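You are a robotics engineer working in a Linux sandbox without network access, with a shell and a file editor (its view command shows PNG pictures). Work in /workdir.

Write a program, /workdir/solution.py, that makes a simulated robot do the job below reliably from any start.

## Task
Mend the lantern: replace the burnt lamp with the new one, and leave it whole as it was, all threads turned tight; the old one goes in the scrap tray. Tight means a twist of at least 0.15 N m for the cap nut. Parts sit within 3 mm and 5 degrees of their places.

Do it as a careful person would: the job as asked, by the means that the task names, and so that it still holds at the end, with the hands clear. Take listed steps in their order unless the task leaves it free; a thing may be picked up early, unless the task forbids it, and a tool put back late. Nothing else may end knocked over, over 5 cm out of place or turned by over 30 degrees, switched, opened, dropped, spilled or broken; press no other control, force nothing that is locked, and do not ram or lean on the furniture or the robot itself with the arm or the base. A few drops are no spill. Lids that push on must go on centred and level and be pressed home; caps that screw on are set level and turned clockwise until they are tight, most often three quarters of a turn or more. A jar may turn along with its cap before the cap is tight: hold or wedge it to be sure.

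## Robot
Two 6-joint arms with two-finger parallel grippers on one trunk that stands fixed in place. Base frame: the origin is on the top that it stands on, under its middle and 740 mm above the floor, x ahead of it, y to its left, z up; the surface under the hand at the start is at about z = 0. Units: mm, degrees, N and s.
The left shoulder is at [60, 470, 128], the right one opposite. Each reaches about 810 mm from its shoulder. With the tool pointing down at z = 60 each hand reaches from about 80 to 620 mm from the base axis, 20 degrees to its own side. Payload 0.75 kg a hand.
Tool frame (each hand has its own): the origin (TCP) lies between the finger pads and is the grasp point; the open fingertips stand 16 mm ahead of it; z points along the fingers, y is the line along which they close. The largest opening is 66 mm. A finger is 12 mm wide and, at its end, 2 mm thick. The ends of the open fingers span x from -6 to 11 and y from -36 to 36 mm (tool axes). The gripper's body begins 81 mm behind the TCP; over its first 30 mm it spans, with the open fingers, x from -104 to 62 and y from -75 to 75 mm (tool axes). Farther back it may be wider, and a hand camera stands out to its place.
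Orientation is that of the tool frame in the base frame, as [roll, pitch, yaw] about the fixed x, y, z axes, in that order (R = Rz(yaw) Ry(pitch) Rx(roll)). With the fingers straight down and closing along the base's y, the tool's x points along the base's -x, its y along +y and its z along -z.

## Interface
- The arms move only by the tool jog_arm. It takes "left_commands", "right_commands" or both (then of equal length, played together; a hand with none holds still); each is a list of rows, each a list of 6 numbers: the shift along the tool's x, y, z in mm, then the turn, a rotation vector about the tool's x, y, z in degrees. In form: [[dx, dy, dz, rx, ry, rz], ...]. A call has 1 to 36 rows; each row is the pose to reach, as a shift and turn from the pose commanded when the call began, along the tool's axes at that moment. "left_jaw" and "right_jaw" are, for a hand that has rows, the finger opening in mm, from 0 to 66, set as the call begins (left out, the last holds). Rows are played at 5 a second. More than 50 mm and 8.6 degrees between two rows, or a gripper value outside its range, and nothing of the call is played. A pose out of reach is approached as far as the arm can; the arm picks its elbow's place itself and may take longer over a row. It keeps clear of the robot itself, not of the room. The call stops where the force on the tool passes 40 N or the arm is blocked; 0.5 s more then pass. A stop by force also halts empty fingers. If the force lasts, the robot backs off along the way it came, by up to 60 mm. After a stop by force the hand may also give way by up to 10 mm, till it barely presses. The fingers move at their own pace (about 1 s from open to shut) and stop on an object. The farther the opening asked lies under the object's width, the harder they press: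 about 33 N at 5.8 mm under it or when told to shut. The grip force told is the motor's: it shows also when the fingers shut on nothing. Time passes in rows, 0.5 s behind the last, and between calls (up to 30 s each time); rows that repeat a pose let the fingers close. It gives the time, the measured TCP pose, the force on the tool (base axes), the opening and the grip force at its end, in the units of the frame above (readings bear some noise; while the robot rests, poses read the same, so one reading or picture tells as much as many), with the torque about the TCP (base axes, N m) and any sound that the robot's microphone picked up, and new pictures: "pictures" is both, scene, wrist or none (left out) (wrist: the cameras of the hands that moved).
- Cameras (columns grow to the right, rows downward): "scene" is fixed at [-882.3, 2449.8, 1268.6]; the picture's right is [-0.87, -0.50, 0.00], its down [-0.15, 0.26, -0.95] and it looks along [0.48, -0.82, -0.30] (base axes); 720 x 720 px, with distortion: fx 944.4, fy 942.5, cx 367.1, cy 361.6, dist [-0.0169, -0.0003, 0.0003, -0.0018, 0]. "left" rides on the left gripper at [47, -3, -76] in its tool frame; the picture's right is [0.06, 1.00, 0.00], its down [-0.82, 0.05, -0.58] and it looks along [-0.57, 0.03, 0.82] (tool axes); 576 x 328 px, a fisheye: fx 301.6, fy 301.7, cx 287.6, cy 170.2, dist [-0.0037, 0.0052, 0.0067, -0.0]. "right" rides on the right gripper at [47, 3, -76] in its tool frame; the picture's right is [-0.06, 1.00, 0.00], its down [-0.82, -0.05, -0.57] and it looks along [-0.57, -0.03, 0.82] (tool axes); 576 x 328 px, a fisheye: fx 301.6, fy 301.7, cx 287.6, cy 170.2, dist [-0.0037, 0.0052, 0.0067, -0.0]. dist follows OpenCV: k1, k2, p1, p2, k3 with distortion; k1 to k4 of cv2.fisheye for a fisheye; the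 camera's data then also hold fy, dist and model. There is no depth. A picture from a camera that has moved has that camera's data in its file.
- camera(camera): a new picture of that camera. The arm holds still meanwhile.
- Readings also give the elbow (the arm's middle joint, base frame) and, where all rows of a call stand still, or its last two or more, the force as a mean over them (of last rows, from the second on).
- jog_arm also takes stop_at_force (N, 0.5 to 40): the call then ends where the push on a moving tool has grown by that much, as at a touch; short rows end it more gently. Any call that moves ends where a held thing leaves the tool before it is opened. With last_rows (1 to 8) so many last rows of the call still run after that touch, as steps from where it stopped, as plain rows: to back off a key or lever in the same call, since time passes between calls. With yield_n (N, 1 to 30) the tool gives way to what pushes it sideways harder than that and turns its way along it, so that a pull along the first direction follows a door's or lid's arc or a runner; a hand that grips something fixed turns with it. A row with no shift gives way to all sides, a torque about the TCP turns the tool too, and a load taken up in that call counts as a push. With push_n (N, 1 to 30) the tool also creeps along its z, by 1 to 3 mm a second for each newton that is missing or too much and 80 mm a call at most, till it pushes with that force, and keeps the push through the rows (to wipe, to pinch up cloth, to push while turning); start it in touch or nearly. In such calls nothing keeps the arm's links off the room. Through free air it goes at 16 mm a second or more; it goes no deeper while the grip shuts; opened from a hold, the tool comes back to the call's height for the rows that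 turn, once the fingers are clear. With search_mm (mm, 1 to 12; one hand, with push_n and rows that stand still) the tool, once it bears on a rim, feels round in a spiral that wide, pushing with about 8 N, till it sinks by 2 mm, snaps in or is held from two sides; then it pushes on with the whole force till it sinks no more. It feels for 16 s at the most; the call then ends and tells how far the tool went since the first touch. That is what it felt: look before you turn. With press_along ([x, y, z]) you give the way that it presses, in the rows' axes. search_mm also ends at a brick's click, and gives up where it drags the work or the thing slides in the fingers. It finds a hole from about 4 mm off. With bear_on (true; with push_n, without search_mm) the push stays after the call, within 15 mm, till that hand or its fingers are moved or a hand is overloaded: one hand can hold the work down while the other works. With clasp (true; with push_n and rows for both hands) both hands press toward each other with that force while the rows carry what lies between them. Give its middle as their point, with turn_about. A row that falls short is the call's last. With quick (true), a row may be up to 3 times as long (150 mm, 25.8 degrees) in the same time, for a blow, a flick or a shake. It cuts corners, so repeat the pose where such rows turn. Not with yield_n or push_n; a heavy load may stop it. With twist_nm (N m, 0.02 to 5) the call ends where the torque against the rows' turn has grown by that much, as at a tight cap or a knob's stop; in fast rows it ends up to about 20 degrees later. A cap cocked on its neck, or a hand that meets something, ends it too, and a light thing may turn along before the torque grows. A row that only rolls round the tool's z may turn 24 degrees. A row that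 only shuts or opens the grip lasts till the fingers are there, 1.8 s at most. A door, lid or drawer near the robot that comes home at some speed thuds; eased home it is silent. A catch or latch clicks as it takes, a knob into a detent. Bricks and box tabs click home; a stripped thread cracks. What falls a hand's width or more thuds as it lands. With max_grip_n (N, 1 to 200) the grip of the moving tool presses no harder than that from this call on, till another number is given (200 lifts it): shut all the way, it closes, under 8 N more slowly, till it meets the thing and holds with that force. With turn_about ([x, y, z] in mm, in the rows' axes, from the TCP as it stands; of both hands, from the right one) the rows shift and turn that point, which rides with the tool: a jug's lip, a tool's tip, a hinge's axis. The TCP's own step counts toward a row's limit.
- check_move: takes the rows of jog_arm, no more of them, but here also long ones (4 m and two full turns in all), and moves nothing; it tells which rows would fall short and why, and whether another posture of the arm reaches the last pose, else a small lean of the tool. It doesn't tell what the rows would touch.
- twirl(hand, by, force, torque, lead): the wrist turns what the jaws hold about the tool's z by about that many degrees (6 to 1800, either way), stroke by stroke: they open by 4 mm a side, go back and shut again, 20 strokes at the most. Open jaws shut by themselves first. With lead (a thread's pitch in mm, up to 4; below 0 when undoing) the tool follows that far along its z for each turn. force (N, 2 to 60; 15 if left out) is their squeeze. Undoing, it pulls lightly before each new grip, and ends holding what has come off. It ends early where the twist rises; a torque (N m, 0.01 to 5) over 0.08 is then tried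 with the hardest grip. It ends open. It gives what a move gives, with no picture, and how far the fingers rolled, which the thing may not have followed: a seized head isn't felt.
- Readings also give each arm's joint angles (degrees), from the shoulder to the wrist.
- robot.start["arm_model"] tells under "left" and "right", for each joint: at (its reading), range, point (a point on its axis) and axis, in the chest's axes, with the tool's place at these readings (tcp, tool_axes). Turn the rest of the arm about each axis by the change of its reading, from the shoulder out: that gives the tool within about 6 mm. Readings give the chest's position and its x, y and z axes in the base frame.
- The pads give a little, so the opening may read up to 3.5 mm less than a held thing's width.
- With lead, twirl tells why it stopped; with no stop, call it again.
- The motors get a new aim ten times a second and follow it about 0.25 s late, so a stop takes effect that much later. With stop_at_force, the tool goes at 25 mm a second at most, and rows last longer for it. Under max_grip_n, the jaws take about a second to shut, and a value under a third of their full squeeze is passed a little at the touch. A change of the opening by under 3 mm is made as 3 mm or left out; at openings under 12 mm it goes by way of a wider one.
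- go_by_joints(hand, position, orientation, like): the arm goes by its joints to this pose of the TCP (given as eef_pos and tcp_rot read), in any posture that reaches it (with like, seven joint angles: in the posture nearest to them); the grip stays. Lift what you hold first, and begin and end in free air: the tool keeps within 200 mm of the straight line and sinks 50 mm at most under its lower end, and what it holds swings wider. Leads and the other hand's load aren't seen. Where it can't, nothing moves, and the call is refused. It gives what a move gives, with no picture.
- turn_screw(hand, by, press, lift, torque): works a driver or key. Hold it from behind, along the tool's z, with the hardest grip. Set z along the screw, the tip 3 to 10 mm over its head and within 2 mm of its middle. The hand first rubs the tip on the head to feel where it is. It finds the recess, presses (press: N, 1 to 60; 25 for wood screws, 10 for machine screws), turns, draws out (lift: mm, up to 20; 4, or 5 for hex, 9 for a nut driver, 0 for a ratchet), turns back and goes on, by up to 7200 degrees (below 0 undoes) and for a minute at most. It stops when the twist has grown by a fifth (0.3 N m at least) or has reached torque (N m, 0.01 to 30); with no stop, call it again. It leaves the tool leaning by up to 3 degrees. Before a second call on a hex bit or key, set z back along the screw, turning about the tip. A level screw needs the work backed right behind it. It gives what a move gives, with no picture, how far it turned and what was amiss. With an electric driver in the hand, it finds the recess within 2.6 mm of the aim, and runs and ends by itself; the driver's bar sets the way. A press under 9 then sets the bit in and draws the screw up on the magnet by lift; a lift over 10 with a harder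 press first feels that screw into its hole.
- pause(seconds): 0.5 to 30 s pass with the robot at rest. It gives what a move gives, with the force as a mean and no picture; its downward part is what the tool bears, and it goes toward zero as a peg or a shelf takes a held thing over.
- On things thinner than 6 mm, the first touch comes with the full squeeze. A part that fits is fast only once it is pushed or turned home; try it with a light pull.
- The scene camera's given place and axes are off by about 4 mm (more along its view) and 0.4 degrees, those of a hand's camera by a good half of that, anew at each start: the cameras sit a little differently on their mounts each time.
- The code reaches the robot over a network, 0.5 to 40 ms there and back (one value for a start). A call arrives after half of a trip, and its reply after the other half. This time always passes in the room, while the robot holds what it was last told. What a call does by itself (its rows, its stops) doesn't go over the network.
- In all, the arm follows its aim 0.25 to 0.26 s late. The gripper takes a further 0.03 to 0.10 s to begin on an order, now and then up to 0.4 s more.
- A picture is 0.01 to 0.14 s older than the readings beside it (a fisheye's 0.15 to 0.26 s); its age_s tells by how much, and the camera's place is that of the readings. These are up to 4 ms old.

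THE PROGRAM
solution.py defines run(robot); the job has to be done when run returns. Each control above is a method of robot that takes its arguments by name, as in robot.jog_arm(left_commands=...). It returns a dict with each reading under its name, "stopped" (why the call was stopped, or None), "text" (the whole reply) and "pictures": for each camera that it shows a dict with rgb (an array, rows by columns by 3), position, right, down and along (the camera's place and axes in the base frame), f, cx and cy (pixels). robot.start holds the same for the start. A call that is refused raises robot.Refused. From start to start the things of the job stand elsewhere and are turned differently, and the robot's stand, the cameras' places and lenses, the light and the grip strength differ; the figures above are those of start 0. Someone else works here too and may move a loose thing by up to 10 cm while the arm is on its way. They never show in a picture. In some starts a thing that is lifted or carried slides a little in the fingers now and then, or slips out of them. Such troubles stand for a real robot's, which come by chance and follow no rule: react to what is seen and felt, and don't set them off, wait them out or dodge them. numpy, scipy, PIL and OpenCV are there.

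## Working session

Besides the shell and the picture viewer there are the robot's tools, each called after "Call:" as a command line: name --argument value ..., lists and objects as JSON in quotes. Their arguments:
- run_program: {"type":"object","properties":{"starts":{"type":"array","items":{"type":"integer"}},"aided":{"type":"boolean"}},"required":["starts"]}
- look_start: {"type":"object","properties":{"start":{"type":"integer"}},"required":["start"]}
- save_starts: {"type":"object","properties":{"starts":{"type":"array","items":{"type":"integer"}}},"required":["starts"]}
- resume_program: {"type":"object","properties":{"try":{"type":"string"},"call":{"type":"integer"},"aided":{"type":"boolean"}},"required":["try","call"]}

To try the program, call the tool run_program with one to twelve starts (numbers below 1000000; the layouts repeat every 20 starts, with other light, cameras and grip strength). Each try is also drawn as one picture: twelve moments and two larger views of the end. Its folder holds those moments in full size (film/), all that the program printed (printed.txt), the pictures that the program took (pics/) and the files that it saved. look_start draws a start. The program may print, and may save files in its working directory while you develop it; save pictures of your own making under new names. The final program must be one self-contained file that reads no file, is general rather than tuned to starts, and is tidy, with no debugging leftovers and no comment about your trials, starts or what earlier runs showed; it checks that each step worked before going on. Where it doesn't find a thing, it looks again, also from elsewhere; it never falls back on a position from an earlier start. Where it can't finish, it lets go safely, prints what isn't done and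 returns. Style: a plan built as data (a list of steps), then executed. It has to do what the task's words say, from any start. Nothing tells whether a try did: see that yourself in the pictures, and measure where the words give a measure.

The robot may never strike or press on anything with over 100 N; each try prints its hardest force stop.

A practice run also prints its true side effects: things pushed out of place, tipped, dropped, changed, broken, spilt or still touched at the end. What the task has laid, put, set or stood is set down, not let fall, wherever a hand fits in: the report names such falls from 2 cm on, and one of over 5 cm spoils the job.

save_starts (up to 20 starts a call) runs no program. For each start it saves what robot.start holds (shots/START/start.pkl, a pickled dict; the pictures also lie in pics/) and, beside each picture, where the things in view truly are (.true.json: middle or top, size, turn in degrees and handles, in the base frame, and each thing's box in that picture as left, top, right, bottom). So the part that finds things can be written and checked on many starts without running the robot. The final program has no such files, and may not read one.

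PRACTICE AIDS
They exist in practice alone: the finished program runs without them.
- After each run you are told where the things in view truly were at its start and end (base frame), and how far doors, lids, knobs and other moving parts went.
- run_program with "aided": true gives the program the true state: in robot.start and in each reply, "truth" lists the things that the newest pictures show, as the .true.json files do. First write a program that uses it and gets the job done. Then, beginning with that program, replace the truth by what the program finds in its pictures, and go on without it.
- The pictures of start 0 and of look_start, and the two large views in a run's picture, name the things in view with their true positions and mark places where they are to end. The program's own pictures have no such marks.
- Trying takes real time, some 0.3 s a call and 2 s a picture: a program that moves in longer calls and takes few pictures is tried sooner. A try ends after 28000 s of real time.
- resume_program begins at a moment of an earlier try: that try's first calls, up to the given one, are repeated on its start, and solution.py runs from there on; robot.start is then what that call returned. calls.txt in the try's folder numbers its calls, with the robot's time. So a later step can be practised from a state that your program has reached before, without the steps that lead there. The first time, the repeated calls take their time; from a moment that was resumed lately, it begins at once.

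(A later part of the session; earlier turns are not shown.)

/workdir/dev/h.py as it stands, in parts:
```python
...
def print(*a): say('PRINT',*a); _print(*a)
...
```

```bash
cd /workdir && awk '/=== STEP 14/{f=1} f' runs/024_start0/dbg.txt | cut -c1-190 | head -150
```

```text
#456 === STEP 14 screw the left nut tight real 1198 cpu 13
#457 travel l t 732.3 [  0.4  66.5 174.7   0.   -0.1 -90.1] F [4.7, -5.5, 2.0] Tz -0.01 w 65.8 0.0 q6 -41
#459 look 33 l [-0.   0.1 -0.  -0.  -0.   0. ] board 0.74
#459       base 0.51 [-0.5  0.8  0.3  0.2 -0.2  0.2] TRUE-me [ 0.3 -0.6 -0.3] tilt 0
#459       hood 0.92 [ -1.4   0.1 101.5  -0.2  -0.   -0.4] TRUE-me [-0.5 -0.1 -0.5] tilt 0
#460 travel l t 735.7 [-55.8 147.8 164.4   0.2  -0.2 -90.2] F [-0.3, -0.3, -0.5] Tz -0.02 w 65.8 0.1 q6 -43
#462 look 34 l [-0.   0.  -0.1 -0.   0.   0. ] board 0.80
#462       left nut 0.90 [-55.2 137.9  14.    0.    0.1 149.9] TRUE-me [ 0.2  0.1 -0.2] tilt 0
#463 travel l t 738.8 [-55.7 137.6  79.6  -0.    0.1 -90.1] F [-0.9, 0.4, -1.6] Tz 0.02 w 31.9 0.1 q6 -42
#465 look 35 l [ 0.  0.  0. -0.  0.  0.] board 0.94
#465       left nut 0.99 [-55.2 138.3  14.    0.1   0.   -0. ] TRUE-me [ 0.2 -0.3 -0.2] tilt 0
#466 travel l t 741.1 [-56.1 137.8  59.1   0.1  -0.1 -90.1] F [0.5, -0.3, -0.4] Tz -0.01 w 31.9 0.1 q6 -42
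#467 travel l t 743.5 [-56.  137.7  36.9   0.1  -0.  -90.1] F [-0.2, -0.1, -1.8] Tz -0.04 w 31.9 0.0 q6 -42
#469 settle 2 [ 0.4  0.4 -0.  -0.1 -0.2 -0.1]
#470 grip l t 747.4 [-55.6 137.7  38.    0.2  -0.1 -90.1] F [0.4, -0.2, -0.7] Tz -0.03 w 20.0 33.3 q6 -42
#471 travel l t 749.5 [-56.2 137.7  59.    0.    0.  -90.2] F [1.8, -1.8, 0.0] Tz -0.01 w 20.0 33.1 q6 -42
#473 look 36 l [ 0.  0.  0. -0.  0.  0.] 
#473       left nut 0.93 [-56.1 138.4  34.9  -0.3   0.4  -0.1] TRUE-me [ 0.2 -0.5 -0.1] tilt 0
#473    grip [  0.9   0.    0.   -0.4   0.4 -90.1]
#474 travel l t 753.3 [ -1.1  47.1 160.6   0.5  -0.7 -90. ] F [-1.6, 2.7, -3.2] Tz 0.01 w 20.0 33.2 q6 -39
#476 look 37 l [ 0.  0.  0. -0.  0.  0.] 
#476       left nut 0.92 [ -1.3  48.3 136.7   0.4  -0.6   0.1] TRUE-me [ 0.3 -0.1 -0.9] tilt 1
#476    grip [  0.9   0.1  -0.1  -0.    0.1 -90.1]
#477 travel l t 755.4 [ -1.4  47.3 151.8   0.2  -0.3 -90. ] F [-1.5, 2.1, -1.2] Tz -0.01 w 20.0 33.3 q6 -39
#485 settle 8 [ 0.4  0.4  0.  -0.  -0.3  0.1]
#486 dip l t 767.6 [ -0.1  47.8 145.1   0.7  -1.3 -90. ] F [-0.5, 1.7, 5.8] Tz 0.02 w 19.4 33.2 q6 -39
#487 travel l t 768.7 [ -0.2  48.  145.   -0.1  -0.2 -90. ] F [3.2, -1.6, 7.9] Tz -0.02 w 19.4 32.7 q6 -39
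#488 ease_to l t 769.8 [ -0.2  47.9 145.1  -0.1  -0.2 -90. ] F [0.5, -0.6, -0.3] Tz -0.02 w 19.4 33.1 q6 -39
#489    >> jog_arm stopped in row 8 (left hand): the held thing left the tool; the commanded pose is now the measured one
#489 PRINT screw the left nut tight: the left arm stopped: stopped in row 8 (left hand): the held thing left the tool; the commanded pose is now the measured one
#490 ease_to l t 773.4 [-13.4  35.9 145.8   0.3   1.   71.5] F [-1.6, 1.3, -0.7] Tz 0.0 w 0.0 25.9 q6 124
#491 ease_to l t 774.5 [-13.4  35.9 145.8   0.3   1.   71.5] F [-2.3, 0.6, -1.8] Tz 0.02 w 0.0 25.5 q6 124
#492 grip l t 775.8 [-14.5  35.1 146.    0.4   1.1  71.5] F [-2.1, 0.3, -1.2] Tz 0.0 w 11.0 0.0 q6 124
#493 travel l t 777.9 [-13.8  36.7 183.    0.4   0.8  71.7] F [-0.6, 0.9, -1.4] Tz 0.02 w 11.0 0.0 q6 124
#494 travel l t 785.5 [  2.4  69.4 174.9   0.1  -0.2 -89.6] F [4.5, -5.5, 1.4] Tz -0.01 w 65.5 0.1 q6 -41
#496 look 38 l [-0.1  0.1 -0.  -0.   0.   0. ] board 0.75
#496       base 0.48 [-0.1  0.7  0.3  0.2 -0.2  0. ] TRUE-me [-0.1 -0.5 -0.3] tilt 0
#496       hood 0.96 [ -0.6   0.6 101.5  -0.   -0.   -0.4] TRUE-me [-0.4 -0.5 -0.5] tilt 0
#496       left nut 0.82 [  0.6  48.4 121.9   0.3   0.1   0.2] TRUE-me [ 0.4 -0.5 -1.1] tilt 0
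#497 travel l t 788.4 [ -0.1  50.5 187.5   0.1  -0.1 -90.2] F [-5.5, 5.4, -3.1] Tz 0.0 w 31.6 0.2 q6 -40
#498 roll_to l t 790.7 [  0.   50.3 188.1   0.2  -0.2 114.4] F [-2.6, 3.4, 0.4] Tz 0.03 w 31.6 0.1 q6 165
#499 travel l t 792.2 [  1.1  48.5 167.    0.2  -0.1 114.4] F [-1.0, 2.4, -2.2] Tz 0.0 w 31.6 0.1 q6 165
#500 travel l t 794.6 [  1.9  47.9 144.5   0.2  -0.1 114.5] F [2.9, -3.1, 0.2] Tz -0.04 w 31.6 0.1 q6 165
#504 settle 4 [-0.3  0.5  0.2 -0.1  0.3  0. ]
#505 grip l t 801.3 [  0.6  47.8 146.    0.1  -0.3 114.3] F [-1.1, -0.3, 0.0] Tz 0.0 w 19.7 32.9 q6 165
#506 ease_to l t 802.5 [  0.8  47.5 146.    0.1  -0.2 114.2] F [-1.2, 0.6, 3.3] Tz 0.01 w 19.7 32.9 q6 165
#507 roll_to l t 806.0 [  1.   47.6 145.4   0.1  -0.2 145.1] F [0.1, -1.1, 1.2] Tz 0.02 w 19.4 33.1 q6 -164
#508 ease_to l t 807.1 [  1.   47.6 145.3   0.1  -0.2 144.9] F [-0.9, 1.0, 0.6] Tz 0.02 w 19.4 33.1 q6 -165
#509 grip l t 808.4 [  1.   47.6 145.5   0.2  -0.3 144.9] F [-3.0, 4.7, -2.7] Tz 0.01 w 30.4 0.0 q6 -165
#510 roll_to l t 811.9 [  1.2  47.4 145.6   0.1  -0.2 113.8] F [1.4, -0.6, -1.2] Tz -0.05 w 30.4 0.1 q6 164
#511 settle 1 [-0.2  0.3 -0.5  0.  -0.   0.1]
#512 grip l t 814.5 [  0.3  49.1 144.6   0.    0.  114. ] F [-1.4, 2.2, 0.3] Tz -0.02 w 20.6 32.6 q6 164
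#513 ease_to l t 815.6 [  0.3  49.1 144.6   0.    0.  114. ] F [-1.1, 0.3, 4.7] Tz 0.02 w 20.6 33.2 q6 164
#514 roll_to l t 819.2 [  0.1  48.8 143.6   0.1  -0.  145.1] F [1.3, -2.3, 6.4] Tz 0.03 w 20.6 32.5 q6 -165
#515 ease_to l t 820.3 [  0.1  48.8 143.6   0.1  -0.  145. ] F [-0.9, 0.7, -0.6] Tz -0.01 w 20.6 33.2 q6 -165
#516 grip l t 821.6 [  0.4  49.  143.6   0.1  -0.  145. ] F [-1.6, 0.7, 0.9] Tz 0.01 w 31.6 0.0 q6 -165
#517 roll_to l t 825.1 [  0.7  48.8 143.3  -0.    0.1 114.4] F [2.5, -3.0, 1.0] Tz 0.01 w 31.6 0.1 q6 165
#518 settle 1 [-0.4  0.3 -0.8  0.  -0.1  0.2]
#519 grip l t 827.8 [  0.6  48.7 143.2  -0.    0.2 114.7] F [1.0, -2.5, 1.4] Tz -0.04 w 20.6 32.9 q6 165
#520 ease_to l t 828.9 [  0.6  48.7 143.3  -0.1   0.2 114.7] F [-1.9, 0.8, 3.4] Tz -0.03 w 20.6 32.7 q6 165
#521 roll_to l t 832.4 [  0.4  48.6 142.3   0.    0.2 145.1] F [2.9, -3.7, 6.5] Tz -0.01 w 20.6 32.6 q6 -165
#522 ease_to l t 833.5 [  0.4  48.5 142.3   0.    0.2 145. ] F [-1.6, 2.2, 0.5] Tz -0.03 w 20.6 32.6 q6 -165
#523 grip l t 834.8 [  0.6  48.7 142.4   0.    0.2 145. ] F [-2.0, 1.0, -0.7] Tz -0.01 w 31.6 0.0 q6 -165
#524 roll_to l t 838.3 [  0.8  48.7 142.3   0.    0.2 114.2] F [2.1, -2.3, 0.7] Tz -0.05 w 31.6 0.0 q6 164
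#525 settle 1 [-0.1  0.1 -0.3 -0.1 -0.   0.2]
#526 grip l t 841.1 [  0.4  48.8 142.8  -0.   -0.1 114.5] F [-2.0, 1.6, 0.6] Tz 0.0 w 19.4 32.8 q6 165
#527 ease_to l t 842.2 [  0.4  48.8 142.8  -0.   -0.1 114.5] F [-0.7, 0.1, 3.9] Tz 0.0 w 19.4 33.3 q6 165
#528 roll_to l t 845.8 [  0.1  49.  141.9   0.   -0.2 145. ] F [0.9, 0.1, 3.7] Tz 0.07 w 19.4 32.6 q6 -165
#529 ease_to l t 847.0 [  0.1  49.  141.9   0.1  -0.1 145. ] F [-1.4, 0.4, 0.5] Tz -0.01 w 19.4 33.2 q6 -165
#530 grip l t 848.3 [  0.5  49.2 141.9   0.1  -0.1 145. ] F [-0.1, 0.5, 0.0] Tz 0.02 w 30.2 0.0 q6 -165
#531 roll_to l t 851.9 [  0.6  49.  141.7  -0.   -0.1 114. ] F [1.3, -2.2, 1.3] Tz -0.04 w 30.2 0.0 q6 164
#532 settle 1 [-0.1  0.5 -0.5  0.1  0.1 -0.3]
#533 grip l t 854.5 [  0.4  48.9 141.7   0.1  -0.1 113.9] F [-0.2, 1.3, 0.4] Tz -0.02 w 20.6 32.4 q6 164
#534 ease_to l t 855.6 [  0.4  48.9 141.7   0.1  -0.1 113.9] F [2.2, -3.5, 7.5] Tz 0.0 w 20.6 33.0 q6 164
#535 roll_to l t 859.1 [  0.4  49.  141.    0.3   0.  145.5] F [0.9, -1.3, 3.0] Tz 0.03 w 20.6 32.7 q6 -164
#536 ease_to l t 860.2 [  0.4  48.9 140.9   0.3   0.  145.2] F [2.2, -2.8, 1.3] Tz -0.07 w 20.6 33.5 q6 -165
#537 grip l t 861.5 [  0.7  49.2 140.9   0.3   0.  145.4] F [-1.2, 0.9, -0.4] Tz -0.02 w 31.6 0.1 q6 -164
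#538 roll_to l t 865.0 [  0.9  49.4 141.    0.2  -0.  114.5] F [-2.3, 2.5, -0.6] Tz 0.01 w 31.6 0.2 q6 165
#539 settle 1 [ 0.1  0.5 -0.5 -0.1  0.2  0.2]
#540 grip l t 867.8 [  0.5  49.2 140.9   0.   -0.2 114.7] F [0.3, 0.2, -0.8] Tz 0.01 w 20.6 32.9 q6 165
#541 ease_to l t 868.9 [  0.5  49.2 140.9   0.   -0.2 114.7] F [1.8, -2.2, 6.9] Tz 0.0 w 20.6 32.6 q6 165
#542 roll_to l t 872.5 [  0.3  48.9 140.    0.2  -0.2 145. ] F [-2.0, 0.8, 1.5] Tz 0.0 w 20.6 33.3 q6 -165
#543 ease_to l t 873.5 [  0.3  48.9 139.9   0.2  -0.2 145. ] F [-0.6, -0.2, -0.3] Tz 0.05 w 20.6 32.3 q6 -165
#544 grip l t 874.9 [  0.6  49.  139.9   0.2  -0.2 145. ] F [-0.9, 0.1, 0.0] Tz 0.0 w 31.6 0.1 q6 -165
#545 roll_to l t 878.4 [  0.6  49.4 139.7   0.2  -0.2 114.1] F [-1.1, 0.9, -0.9] Tz -0.02 w 31.6 0.0 q6 164
#546 settle 1 [ 0.4  0.1 -0.5 -0.1  0.4  0.2]
#547 grip l t 881.0 [  0.1  49.5 139.9   0.1  -0.4 114.4] F [-0.2, 1.5, -0.2] Tz -0.01 w 19.4 33.2 q6 165
#548 ease_to l t 882.1 [  0.1  49.6 139.9   0.1  -0.4 114.4] F [1.9, -3.2, 4.2] Tz -0.03 w 19.4 33.0 q6 165
#549    >> jog_arm stopped in row 11 (left hand): the torque grew by the amount asked; the commanded pose is now the measured one
#549 PRINT screw the left nut tight: the left arm stopped: stopped in row 11 (left hand): the torque grew by the amount asked; the commanded pose is now the measured one
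#550 ease_to l t 885.9 [  0.6  50.8 139.1   0.2  -0.5 -91.1] F [-0.5, -0.7, -11.0] Tz 0.03 w 19.4 32.9 q6 -41
#551 ease_to l t 887.0 [  0.6  50.7 139.3   0.2  -0.5 -91. ] F [-0.2, -0.2, -10.3] Tz -0.06 w 19.4 32.9 q6 -41
#552 grip l t 888.8 [  0.7  50.8 139.3   0.2  -0.5 -91. ] F [0.2, -0.1, 0.0] Tz 0.01 w 30.2 0.0 q6 -41
#553 travel l t 891.1 [  1.8  50.2 194.7  -1.    0.8 -90.6] F [-0.3, -0.6, 0.4] Tz 0.0 w 30.2 0.0 q6 -40
#554 travel l t 892.6 [  1.9  65.8 183.7  -1.    0.7 -89.7] F [4.7, -5.1, 2.5] Tz 0.06 w 66.1 0.0 q6 -41
#556 look 39 l [-0.   0.1 -0.1 -0.   0.  -0. ] board 0.72
#556       base 0.51 [-0.2  0.9  0.3  0.2 -0.2 -0. ] TRUE-me [-0.1 -0.7 -0.3] tilt 0
#556       hood 0.91 [ -0.3   1.2 101.4   0.1  -0.1  -0.5] TRUE-me [ 0.2 -0.2 -0.4] tilt 0
#556       left nut 0.91 [  0.5  49.  115.9   0.4   0.1   0.1] TRUE-me [ 0.5 -0.  -1.1] tilt 0
#557 travel l t 895.5 [ -0.6  50.8 187.3  -0.4   0.7 -90.3] F [-5.5, 7.0, -4.2] Tz -0.07 w 31.9 0.1 q6 -40
#558 roll_to l t 897.8 [ -0.7  50.5 187.5  -0.2   0.7 114.5] F [-4.3, 5.8, -3.5] Tz 0.0 w 31.9 0.1 q6 165
#559 travel l t 899.3 [  1.5  47.9 163.8  -0.4   0.2 114.3] F [2.6, -2.6, 2.0] Tz 0.02 w 31.9 0.1 q6 165
#560 travel l t 901.8 [  0.7  49.  141.1  -0.4   0.3 114.4] F [-0.8, 1.1, -0.8] Tz 0.0 w 31.9 0.1 q6 165
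#563 settle 3 [ 0.6 -0.2  0.2 -0.1  0.1 -0.1]
#564 grip l t 907.2 [  0.3  49.6 140.1  -0.1  -0.  114.4] F [0.4, -0.3, -0.3] Tz -0.06 w 20.9 32.7 q6 165
#565 ease_to l t 908.3 [  0.3  49.6 140.2  -0.1  -0.  114.4] F [-1.8, 1.6, 0.6] Tz -0.01 w 20.9 32.9 q6 165
#566    >> jog_arm stopped in row 3 (left hand): the torque grew by the amount asked; the commanded pose is now the measured one
#566 PRINT screw the left nut tight: the left arm stopped: stopped in row 3 (left hand): the torque grew by the amount asked; the commanded pose is now the measured one
#567 ease_to l t 910.6 [  0.6  47.1 140.1  -0.1   0.6  84.4] F [3.8, -1.8, 0.0] Tz 0.06 w 19.4 32.7 q6 135
#568 ease_to l t 911.7 [  0.6  47.1 140.2  -0.1   0.6  84.4] F [2.3, -3.0, 0.3] Tz 0.07 w 19.4 33.3 q6 135
#569 grip l t 913.0 [ -0.1  47.1 140.3  -0.1   0.5  84.4] F [1.2, -1.2, -1.0] Tz -0.06 w 30.4 0.1 q6 135
#570 travel l t 915.3 [ -1.6  46.9 183.1  -0.    0.3  84.3] F [-0.5, 1.5, -1.9] Tz -0.02 w 30.4 0.1 q6 135
#570 PRINT Not done from 14
#570 === END real 1500 cpu 17
```

```bash
cd /workdir && ls runs/020_start4 | head; cut -c1-170 runs/020_start4/dbg.txt | head -90
```

```text
calls.txt
dbg.txt
film
film.png
log.pkl
pics
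printed.txt
shots.pkl
solution.py
#642 turn 0 t 952.5 tool [ -0.7   48.47 138.6    0.18  -0.25 -52.81] F [1.6, -1.9, -0.3] T [0.1, 0.15, 0.05] w 19.4 29.9 lag [ 0.02 -0.02 -0.05  0.07  0.06 -0.67]
#643    truth [('cap nut', [290.0, 158.0, 126.0], 59.0, 0), ('cap nut', [283.0, 210.0, 25.0], 158.0, 0), ('lantern base', [290.0, 110.0, 70.0], -90.0, 0)]
#644 turn -60 t 953.8 tool [  -0.8    48.37  138.5     0.21   -0.25 -113.02] F [0.9, 0.3, -0.3] T [-0.1, -0.16, 0.02] w 19.4 29.9 lag [-0.01 -0.07 -0.    0.13  0.07 -0.49
#645    truth [('cap nut', [290.0, 158.0, 126.0], -1.0, 0), ('cap nut', [283.0, 210.0, 25.0], 158.0, 0), ('lantern base', [290.0, 110.0, 70.0], -90.0, 0)]
#646 turn -100 t 954.8 tool [  -0.7    48.26  138.31    0.2    -0.32 -152.81] F [-0.7, 0.6, -2.4] T [-0.27, -0.18, 0.05] w 19.4 30.1 lag [-0.05 -0.14  0.06  0.19  0.09 -0
#647    truth [('cap nut', [289.0, 158.0, 126.0], -41.0, 0), ('cap nut', [283.0, 210.0, 25.0], 158.0, 0), ('lantern base', [290.0, 110.0, 70.0], -90.0, 0)]
#648 turn -115 t 955.5 tool [  -0.61   48.27  138.3     0.34   -0.22 -168.1 ] F [0.0, -0.7, -0.4] T [0.1, -0.12, 0.02] w 19.4 29.7 lag [ 0.05 -0.14  0.06  0.01  0.12 -0.3
#649    truth [('cap nut', [289.0, 158.0, 126.0], -56.0, 0), ('cap nut', [283.0, 210.0, 25.0], 158.0, 0), ('lantern base', [290.0, 110.0, 70.0], -90.0, 0)]
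#650 turn -120 t 956.3 tool [  -0.71   48.27  138.3     0.29   -0.26 -172.9 ] F [-1.5, 1.5, -3.7] T [-0.34, -0.04, 0.07] w 19.4 30.3 lag [-0.   -0.13  0.05  0.07  0.12 -0
#651    truth [('cap nut', [289.0, 158.0, 126.0], -61.0, 0), ('cap nut', [283.0, 210.0, 25.0], 158.0, 0), ('lantern base', [290.0, 110.0, 70.0], -90.0, 0)]
#652 turn -125 t 957.0 tool [  -0.71   48.27  138.3     0.36   -0.3  -178.  ] F [-2.1, 2.0, -3.8] T [-0.16, -0.24, 0.1] w 19.4 30.3 lag [ 0.01 -0.17  0.1   0.04  0.04 -0.
#653    truth [('cap nut', [289.0, 158.0, 126.0], -66.0, 0), ('cap nut', [283.0, 210.0, 25.0], 158.0, 0), ('lantern base', [290.0, 110.0, 70.0], -90.0, 0)]
#654 turn -130 t 958.0 tool [ -0.7   48.37 138.31   0.32  -0.34 177.  ] F [-1.6, 1.7, -3.2] T [-0.19, -0.19, 0.09] w 19.4 30.0 lag [-0.01 -0.16  0.09  0.09  0.05 -0.51]
#655    truth [('cap nut', [289.0, 158.0, 126.0], -71.0, 0), ('cap nut', [283.0, 210.0, 25.0], 158.0, 0), ('lantern base', [290.0, 110.0, 70.0], -90.0, 0)]
#656 turn -135 t 958.7 tool [ -0.7   48.37 138.31   0.29  -0.35 172.5 ] F [0.8, -0.8, -1.3] T [-0.17, 0.03, 0.15] w 19.4 30.2 lag [-0.02 -0.15  0.08  0.12  0.07 -1.03]
#657    truth [('cap nut', [289.0, 158.0, 126.0], -75.0, 0), ('cap nut', [283.0, 210.0, 25.0], 158.0, 0), ('lantern base', [290.0, 110.0, 70.0], -90.0, 0)]
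#658 turn -140 t 959.5 tool [ -0.7   48.36 138.31   0.26  -0.36 167.6 ] F [-0.9, 0.7, -0.8] T [-0.12, 0.1, 0.18] w 19.4 30.0 lag [-0.04 -0.15  0.07  0.14  0.08 -1.15]
#659    truth [('cap nut', [289.0, 158.0, 126.0], -80.0, 0), ('cap nut', [283.0, 210.0, 25.0], 158.0, 0), ('lantern base', [290.0, 110.0, 70.0], -90.0, 0)]
#660 turn -145 t 960.3 tool [ -0.61  48.38 138.29   0.51  -0.24 162.61] F [0.4, -1.6, 0.6] T [0.05, 0.01, 0.17] w 19.4 29.6 lag [ 0.11 -0.18  0.11 -0.14  0.03 -0.94]
#661    truth [('cap nut', [289.0, 158.0, 126.0], -85.0, 0), ('cap nut', [283.0, 210.0, 25.0], 158.0, 0), ('lantern base', [290.0, 110.0, 70.0], -90.0, 0)]
#662 turn -150 t 961.1 tool [ -0.71  48.37 138.3    0.38  -0.3  157.91] F [-1.4, 1.1, 0.5] T [-0.23, -0.04, 0.25] w 19.4 29.9 lag [ 0.02 -0.16  0.08 -0.    0.06 -1.35]
#663    truth [('cap nut', [289.0, 158.0, 126.0], -89.0, 0), ('cap nut', [283.0, 210.0, 25.0], 158.0, 0), ('lantern base', [290.0, 110.0, 70.0], -90.0, 0)]
#664 turn -155 t 961.8 tool [ -0.71  48.47 138.3    0.39  -0.3  153.31] F [1.3, -2.9, 0.2] T [0.08, 0.15, 0.24] w 19.4 30.4 lag [ 0.04 -0.14  0.06 -0.02  0.06 -1.74]
#665    truth [('cap nut', [289.0, 158.0, 126.0], -93.0, 0), ('cap nut', [283.0, 210.0, 25.0], 158.0, 0), ('lantern base', [290.0, 110.0, 70.0], -90.0, 0)]
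#666 turn -160 t 962.5 tool [ -0.6   48.47 138.31   0.28  -0.33 148.5 ] F [2.1, -3.1, 2.4] T [0.12, 0.17, 0.28] w 19.4 29.8 lag [-0.01 -0.13  0.04  0.09  0.11 -2.01]
#667    truth [('cap nut', [289.0, 158.0, 126.0], -97.0, 0), ('cap nut', [283.0, 210.0, 25.0], 158.0, 0), ('lantern base', [290.0, 110.0, 70.0], -90.0, 0)]
#668 turn -165 t 963.3 tool [ -0.6   48.47 138.3    0.39  -0.37 144.11] F [-2.3, 1.1, -5.7] T [-0.23, -0.05, 0.38] w 19.6 29.7 lag [ 0.03 -0.18  0.12  0.01  0.   -2.55]
#669    truth [('cap nut', [289.0, 158.0, 126.0], -100.0, 0), ('cap nut', [283.0, 210.0, 25.0], 158.0, 0), ('lantern base', [290.0, 110.0, 70.0], -90.0, 0)]
#670 turn -170 t 964.0 tool [ -0.51  48.47 138.3    0.36  -0.3  139.2 ] F [1.9, -4.5, -0.2] T [0.15, 0.18, 0.4] w 19.6 29.7 lag [ 0.05 -0.15  0.07 -0.01  0.09 -2.63]
#671    truth [('cap nut', [289.0, 158.0, 126.0], -104.0, 0), ('cap nut', [283.0, 210.0, 25.0], 158.0, 0), ('lantern base', [290.0, 110.0, 70.0], -90.0, 0)]
#676 look 0 regrip [ 0.12 -0.04 -0.14  0.02  0.07  0.01] {'board': (0.82, 50)}
#677 turn 98 t 971.2 tool [ -0.81  48.06 138.52   0.18  -0.31  46.69] F [-0.7, 0.0, -0.1] T [-0.11, 0.07, 0.26] w 19.8 30.1 lag [-0.08 -0.1  -0.11  0.03  0.18 -2.24]
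#678    truth [('cap nut', [289.0, 158.0, 126.0], -104.0, 0), ('cap nut', [283.0, 210.0, 25.0], 158.0, 0), ('lantern base', [290.0, 110.0, 70.0], -90.0, 0)]
#679 turn 96 t 971.9 tool [ -1.01  47.86 138.52   0.19  -0.34  45.29] F [-2.5, 1.1, 0.2] T [-0.13, -0.04, 0.4] w 19.9 30.0 lag [-0.12 -0.13 -0.07  0.04  0.13 -2.89]
#680    truth [('cap nut', [289.0, 158.0, 126.0], -104.0, 0), ('cap nut', [283.0, 210.0, 25.0], 158.0, 0), ('lantern base', [290.0, 110.0, 70.0], -90.0, 0)]
#681 turn 94 t 972.7 tool [ -1.41  47.86 138.52   0.15  -0.32  42.89] F [-1.9, 0.5, -1.3] T [-0.19, -0.12, 0.36] w 20.1 29.9 lag [-0.18 -0.07 -0.15  0.06  0.19 -2.55]
#682    truth [('cap nut', [290.0, 158.0, 126.0], -104.0, 0), ('cap nut', [283.0, 210.0, 25.0], 158.0, 0), ('lantern base', [290.0, 110.0, 70.0], -90.0, 0)]
#683 turn 92 t 973.4 tool [ -1.81  47.67 138.51   0.26  -0.32  40.39] F [0.1, -2.1, 0.0] T [-0.14, -0.13, 0.36] w 20.3 29.6 lag [-0.2  -0.09 -0.13 -0.03  0.12 -2.05]
#684    truth [('cap nut', [290.0, 158.0, 126.0], -105.0, 0), ('cap nut', [283.0, 210.0, 25.0], 158.0, 0), ('lantern base', [290.0, 110.0, 70.0], -90.0, 0)]
#685 turn 90 t 974.1 tool [ -1.91  47.26 138.61   0.22  -0.3   38.29] F [0.1, -1.8, 2.7] T [-0.11, -0.03, 0.33] w 20.3 29.9 lag [-0.25 -0.11 -0.08 -0.02  0.13 -2.01]
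#686    truth [('cap nut', [290.0, 158.0, 126.0], -105.0, 0), ('cap nut', [283.0, 210.0, 25.0], 158.0, 0), ('lantern base', [290.0, 110.0, 70.0], -90.0, 0)]
#687 turn 88 t 974.9 tool [ -2.2   47.16 138.61   0.24  -0.34  36.39] F [0.0, -0.9, -0.6] T [-0.12, -0.15, 0.3] w 20.5 29.9 lag [-0.3  -0.12 -0.06 -0.01  0.07 -2.16]
#688    truth [('cap nut', [290.0, 158.0, 126.0], -105.0, 0), ('cap nut', [283.0, 210.0, 25.0], 158.0, 0), ('lantern base', [290.0, 110.0, 70.0], -90.0, 0)]
#689 turn 86 t 975.6 tool [ -2.5   46.96 138.52   0.21  -0.31  34.19] F [-1.0, -0.8, -0.6] T [-0.15, -0.16, 0.23] w 20.5 30.3 lag [-0.36 -0.1  -0.11  0.    0.13 -2.02]
#690    truth [('cap nut', [290.0, 158.0, 126.0], -105.0, 0), ('cap nut', [283.0, 210.0, 25.0], 158.0, 0), ('lantern base', [290.0, 110.0, 70.0], -90.0, 0)]
#691 turn 84 t 976.4 tool [ -3.    46.86 138.52   0.24  -0.38  31.59] F [-2.0, -0.8, -0.3] T [-0.18, -0.12, 0.18] w 20.3 30.2 lag [-0.43 -0.11 -0.1   0.01  0.06 -1.5 ]
#692    truth [('cap nut', [290.0, 158.0, 126.0], -105.0, 0), ('cap nut', [283.0, 210.0, 25.0], 158.0, 0), ('lantern base', [290.0, 110.0, 70.0], -90.0, 0)]
#693 turn 82 t 977.1 tool [ -3.79  46.87 138.62   0.27  -0.45  28.79] F [-0.5, -1.2, 0.4] T [-0.16, -0.09, 0.12] w 20.1 29.6 lag [-0.53 -0.06 -0.14  0.03 -0.03 -0.8 ]
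#694    truth [('cap nut', [290.0, 158.0, 126.0], -105.0, 0), ('cap nut', [283.0, 210.0, 25.0], 158.0, 0), ('lantern base', [290.0, 110.0, 70.0], -90.0, 0)]
#695 turn 80 t 977.9 tool [ -4.19  46.77 138.51   0.39  -0.47  26.29] F [0.9, -4.3, 4.3] T [0.19, 0.05, 0.04] w 19.8 30.2 lag [-0.55 -0.09 -0.12 -0.05 -0.1  -0.3 ]
#696    truth [('cap nut', [290.0, 158.0, 126.0], -105.0, 0), ('cap nut', [283.0, 210.0, 25.0], 158.0, 0), ('lantern base', [290.0, 110.0, 70.0], -90.0, 0)]
#697 turn 78 t 978.6 tool [ -4.39  46.87 138.51   0.36  -0.42  24.89] F [-1.0, -2.2, 4.3] T [0.02, -0.03, 0.08] w 19.8 30.3 lag [-0.56 -0.02 -0.22 -0.06 -0.02 -0.91]
#698    truth [('cap nut', [290.0, 158.0, 126.0], -105.0, 0), ('cap nut', [283.0, 210.0, 25.0], 158.0, 0), ('lantern base', [290.0, 110.0, 70.0], -90.0, 0)]
#699 turn 72 t 979.3 tool [ -5.68  47.1  138.39   0.7   -0.5   18.79] F [-3.0, 0.4, 3.6] T [-0.07, -0.14, 0.12] w 19.2 29.8 lag [-0.57 -0.03 -0.24 -0.3  -0.27 -0.76]
#700    truth [('cap nut', [290.0, 158.0, 126.0], -105.0, 0), ('cap nut', [283.0, 210.0, 25.0], 158.0, 0), ('lantern base', [290.0, 110.0, 70.0], -90.0, 0)]
#701 turn 66 t 980.1 tool [ -6.68  47.11 138.47   0.91  -0.53  13.5 ] F [-5.8, 3.8, 0.8] T [-0.15, -0.17, 0.19] w 18.8 29.5 lag [-0.61 -0.01 -0.24 -0.45 -0.44 -1.46]
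#702    truth [('cap nut', [290.0, 158.0, 126.0], -105.0, 0), ('cap nut', [283.0, 210.0, 25.0], 158.0, 0), ('lantern base', [290.0, 110.0, 70.0], -90.0, 0)]
#703 turn 60 t 980.8 tool [ -7.37  47.52 138.38   0.94  -0.66   7.3 ] F [-1.5, -0.4, 6.4] T [0.11, 0.18, 0.18] w 18.4 30.0 lag [-0.68  0.03 -0.32 -0.39 -0.54 -1.36]
#704    truth [('cap nut', [290.0, 158.0, 126.0], -105.0, 0), ('cap nut', [283.0, 210.0, 25.0], 158.0, 0), ('lantern base', [290.0, 110.0, 70.0], -90.0, 0)]
#705 turn 54 t 981.6 tool [ -7.76  48.02 138.28   0.97  -0.79   1.5 ] F [-4.8, 3.6, 6.3] T [0.0, -0.01, 0.16] w 17.9 29.9 lag [-0.71  0.07 -0.39 -0.34 -0.62 -1.6 ]
#706    truth [('cap nut', [291.0, 158.0, 126.0], -106.0, 0), ('cap nut', [283.0, 210.0, 25.0], 158.0, 0), ('lantern base', [290.0, 110.0, 70.0], -90.0, 0)]
#707 turn 48 t 982.3 tool [ -8.63  49.13 138.3    1.06  -1.27  -5.6 ] F [-6.5, 7.8, 5.0] T [-0.11, -0.02, 0.04] w 16.5 29.5 lag [-0.82  0.04 -0.35 -0.12 -1.08 -0.67]
#708    truth [('cap nut', [291.0, 158.0, 126.0], -106.0, 0), ('cap nut', [283.0, 210.0, 25.0], 158.0, 0), ('lantern base', [290.0, 110.0, 70.0], -90.0, 0)]
#709 turn 42 t 983.1 tool [ -9.32  50.25 138.48   1.36  -1.36 -11.3 ] F [-7.7, 5.2, 7.3] T [0.09, -0.06, 0.12] w 15.4 30.3 lag [-0.71  0.13 -0.44 -0.31 -1.34 -0.82]
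#710    truth [('cap nut', [291.0, 158.0, 126.0], -105.0, 0), ('cap nut', [283.0, 210.0, 25.0], 158.0, 0), ('lantern base', [290.0, 110.0, 70.0], -90.0, 0)]
#711 turn 36 t 984.0 tool [ -9.71  51.16 138.49   1.44  -1.54 -16.8 ] F [-7.8, 6.5, 8.2] T [0.15, 0.15, 0.24] w 14.6 30.3 lag [-0.7   0.17 -0.51 -0.27 -1.52 -1.32]
#712    truth [('cap nut', [291.0, 158.0, 126.0], -105.0, 0), ('cap nut', [283.0, 210.0, 25.0], 158.0, 0), ('lantern base', [291.0, 110.0, 70.0], -90.0, 0)]
#713 turn 30 t 984.7 tool [ -9.71  52.16 138.79   1.31  -1.44 -22.39] F [-8.2, 8.2, 8.8] T [0.14, 0.15, 0.28] w 14.1 29.8 lag [-0.63  0.43 -0.78 -0.21 -1.36 -1.68]
#714    truth [('cap nut', [291.0, 158.0, 126.0], -105.0, 0), ('cap nut', [283.0, 210.0, 25.0], 158.0, 0), ('lantern base', [291.0, 110.0, 70.0], -90.0, 0)]
#715 turn 24 t 985.5 tool [ -9.77  55.18 138.91   1.46  -1.99 -29.49] F [-14.3, 17.1, 11.1] T [-0.19, -0.17, 0.07] w 7.8 29.8 lag [-0.48  0.54 -0.92  0.02 -1.87 -0.49]
#716    truth [('cap nut', [293.0, 157.0, 127.0], -105.0, 1), ('cap nut', [283.0, 210.0, 25.0], 158.0, 0), ('lantern base', [292.0, 109.0, 72.0], -90.0, 1)]
```

```bash
cd /workdir && python3 -c "
import pickle
L=pickle.load(open('runs/024_start0/log.pkl','rb'))
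for i,(n,k,r) in enumerate(L):
    if r.get('truth') and (i>455 or i<60):
        print(i+1,[(t['centre'],t.get('turn'),t.get('tilt')) for t in r['truth'] if 'nut' in t['name']])
print([t for t in L[555][2]['truth'] if 'nut' in t['name']])
print(L[548][1]); print(L[548][2]['text'])
print(L[488][1]); print(L[488][2]['text'])
"; cat runs/024_start0/printed.txt | tail -30; ls runs/024_start0 | grep -v '^p0'
```

```text
4 [([290.0, 158.0, 126.0], None, 0), ([290.0, 62.0, 126.0], None, 0)]
7 [([290.0, 158.0, 126.0], None, 0), ([290.0, 62.0, 126.0], None, 0)]
10 [([290.0, 158.0, 126.0], None, 0), ([290.0, 62.0, 126.0], None, 0)]
13 [([290.0, 158.0, 126.0], None, 0), ([290.0, 62.0, 126.0], None, 0)]
16 [([290.0, 158.0, 126.0], None, 0), ([290.0, 62.0, 126.0], None, 0)]
19 [([290.0, 158.0, 126.0], None, 0), ([290.0, 62.0, 126.0], None, 0)]
22 [([290.0, 158.0, 126.0], None, 0), ([290.0, 62.0, 126.0], None, 0)]
25 [([290.0, 158.0, 126.0], None, 0), ([290.0, 62.0, 126.0], None, 0)]
29 [([290.0, 158.0, 126.0], None, 0), ([290.0, 62.0, 126.0], None, 0)]
32 [([290.0, 158.0, 126.0], None, 0), ([290.0, 62.0, 126.0], None, 0)]
35 [([290.0, 158.0, 126.0], None, 0), ([290.0, 62.0, 126.0], None, 0)]
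38 [([290.0, 158.0, 126.0], None, 0), ([290.0, 62.0, 126.0], None, 0)]
41 [([290.0, 158.0, 126.0], None, 0), ([290.0, 62.0, 126.0], None, 0)]
45 [([290.0, 158.0, 126.0], None, 0), ([290.0, 62.0, 126.0], None, 0)]
48 [([290.0, 158.0, 126.0], None, 0), ([290.0, 62.0, 126.0], None, 0)]
51 [([290.0, 158.0, 126.0], None, 0), ([290.0, 62.0, 126.0], None, 0)]
459 [([235.0, 248.0, 25.0], None, 0), ([235.0, 303.0, 25.0], None, 0)]
462 [([235.0, 248.0, 25.0], None, 0), ([235.0, 303.0, 25.0], None, 0)]
465 [([235.0, 248.0, 25.0], None, 0), ([235.0, 303.0, 25.0], None, 0)]
473 [([234.0, 248.0, 46.0], None, 0), ([235.0, 303.0, 25.0], None, 0)]
476 [([289.0, 158.0, 147.0], None, 1), ([235.0, 303.0, 25.0], None, 0)]
496 [([291.0, 158.0, 132.0], None, 0), ([235.0, 303.0, 25.0], None, 0)]
556 [([291.0, 159.0, 126.0], None, 0), ([235.0, 303.0, 25.0], None, 0)]
[{'name': 'cap nut', 'centre': [291.0, 159.0, 126.0], 'size': [22.0, 22.0, 22.0], 'yaw': 158.0, 'tilt': 0, 'foot_top_z': [115.0, 137.0]}, {'name': 'cap nut', 'centre': [235.0, 303.0, 25.0], 'size': [22.0, 22.0, 22.0], 'yaw': -144.0, 'tilt': 0, 'foot_top_z': [14.0, 36.0]}]
{'left_commands': [[-0.03242527309681975, -0.0034030127823712064, 1.3696038934085664e-05, 0.008004014960403443, 0.012259782865964184, 21.99559816217453], [-0.061215843398862546, -0.018702742175435105, 3.270036484082084e-05, 0.01600802992080716, 0.024519565731928976, 43.99119632434903], [-0.08218052937600362, -0.04367193312401696, 5.4246426714144036e-05, 0.024012044881210854, 0.0367793485978945, 65.98679448652355], [-0.09226740104808329, -0.07467570063533913, 7.519766100472225e-05, 0.03201605984161417, 0.04903913146386054, 87.98239264869807], [-0.09000806408317175, -0.10720067743687878, 9.250409576111451e-05, 0.040020074802018434, 0.06129891432982184, 109.9779908108726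], [-0.07573142100908825, -0.13651204651745275, 0.0001036463504533458, 0.048024089762422555, 0.07355869719578711, 131.97358897304713], [-0.051515791294491464, -0.15834281116821103, 0.00010700239337779749, 0.05602810472282543, 0.08581848006175244, 153.96918713522163], [-0.020886360405562243, -0.16951496217899376, 0.00010208366933284196, 0.06403211968322896, 0.0980782629277185, 175.96478529739616], [0.011697998364269324, -0.16840211589448018, 8.960622056974898e-05, -0.058964837739127175, -0.09031668618621386, -162.0395367854535], [0.04149382348542474, -0.15516627469054356, 7.138644920701154e-05, -0.05096082277872397, -0.0780569033202499, -140.04393862327896], [0.06416359365760371, -0.13173424351100493, 5.007669486190025e-05, -0.04295680781831999, -0.06579712045428511, -118.04834046110446], [0.07640716160948813, -0.10151713562135001, 2.877912072563049e-05, -0.03495279285791751, -0.05353733758831992, -96.05274229892999], [0.07644217237805151, -0.06891380047710527, 1.0594116957918231e-05, -0.02694877789750966, -0.041277554722355295, -74.05714413675545], [0.06426352927746848, -0.03867046208955571, -1.8310382756681065e-06, -0.018944762937106955, -0.029017771856390703, -52.06154597458091], [0.04164413584848603, -0.015189788413294991, -6.6875552988676645e-06, -0.010940747976704183, -0.016757988990425243, -30.06594781240639]], 'twist_nm': 0.25}
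time_s: 884.8
left_eef_pos: [295.6, 168.8, 139.5]
left_tcp_rot: [-178.6, -3.2, 86.1]
left_contact_force: [-0.9, 1.7, 4.8]
left_torque: [0.24, 0.14, -0.1]
left_grip_width: 19.7
left_finger_force: 33.0
left_joint angles: [52.6, 8.7, 0.0, 96.1, -1.2, 78.6, -41.0]
left_elbow: [123.0, 387.1, 416.0]
right_eef_pos: [242.6, -383.6, 261.3]
right_tcp_rot: [174.5, 2.5, -152.2]
right_contact_force: [-0.7, 0.0, 0.4]
right_torque: [-0.04, 0.01, 0.01]
right_grip_width: 29.9
right_finger_force: 0.1
right_joint angles: [19.6, -30.6, 0.0, 112.3, 5.8, 96.7, -7.6]
right_elbow: [-36.0, -504.2, 417.0]
left joints allow a turn about the tool's z of: [130.0, -210.0]
chest position: [0.1, -0.1, 127.9]
chest axes: [[1.0, 0.0, 0.0], [0.0, 1.0, 0.0], [0.0, 0.0, 1.0]]
stopped in row 11 (left hand): the torque grew by the amount asked; the commanded pose is now the measured one
{'left_commands': [[0.03225975872493336, -0.009464994509073676, -6.463512079335487e-06, -0.008256761498661155, -0.012646915785442046, -22.69016349218689], [0.05837165264108535, -0.03064156615397451, -4.1621342745656875e-06, -0.01651352299732224, -0.025293831570884252, -45.38032698437382], [0.07429378482743232, -0.060251763514941103, 6.547899801034873e-06, -0.024770284495983515, -0.03794074735632596, -68.07049047656075], [0.07756154596563647, -0.09371218234201706, 2.4008768917838097e-05, -0.033027045994647335, -0.05058766314177193, -90.76065396874769], [0.06766911469600245, -0.12584343716912372, 4.55176804337043e-05, -0.04128380749330827, -0.06323457892721415, -113.45081746093462], [0.04614775441982033, -0.15167188570200096, 6.774523964736545e-05, -0.049540568991969264, -0.07588149471265616, -136.14098095312153], [0.01632878687576067, -0.16719950593056865, 8.725081130478429e-05, -0.05779733049063063, -0.0885284104980972, -158.83114444530844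], [-0.01717206785468761, -0.17002275559934787, 0.00010101510028448502, 0.06494688039347007, 0.09947940569635766, 178.47861230752883], [-0.049169165175015905, -0.15970461990661988, 0.000106907512986254, 0.056690118894807934, 0.08683248991091432, 155.7884488153419]]}
time_s: 772.3
left_eef_pos: [281.9, 154.0, 145.8]
left_tcp_rot: [178.4, 1.3, -110.8]
left_contact_force: [-0.1, 0.7, 0.1]
left_torque: [0.02, -0.02, 0.02]
left_grip_width: 0.0
left_finger_force: 25.8
left_joint angles: [55.0, 8.2, 0.0, 95.5, -0.1, 78.4, 124.3]
left_elbow: [117.9, 386.8, 416.0]
right_eef_pos: [242.7, -383.6, 261.3]
right_tcp_rot: [174.5, 2.5, -152.2]
right_contact_force: [0.0, -0.3, 0.6]
right_torque: [0.0, 0.05, -0.02]
right_grip_width: 29.9
right_finger_force: 0.0
right_joint angles: [19.6, -30.6, 0.0, 112.3, 5.8, 96.7, -7.6]
right_elbow: [-36.0, -504.2, 417.0]
left joints allow a turn about the tool's z of: [300.0, -50.0]
chest position: [0.1, -0.1, 127.9]
chest axes: [[1.0, 0.0, 0.0], [0.0, 1.0, 0.0], [0.0, 0.0, 1.0]]
stopped in row 8 (left hand): the held thing left the tool; the commanded pose is now the measured one
screw the left nut tight: the left arm stopped: stopped in row 8 (left hand): the held thing left the tool; the commanded pose is now the measured one
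screw the left nut tight: the left arm stopped: stopped in row 11 (left hand): the torque grew by the amount asked; the commanded pose is now the measured one
screw the left nut tight: the left arm stopped: stopped in row 3 (left hand): the torque grew by the amount asked; the commanded pose is now the measured one
Not done from 14
calls.txt
dbg.txt
film
film.png
log.pkl
pics
printed.txt
shots.pkl
solution.py
states.pkl
```

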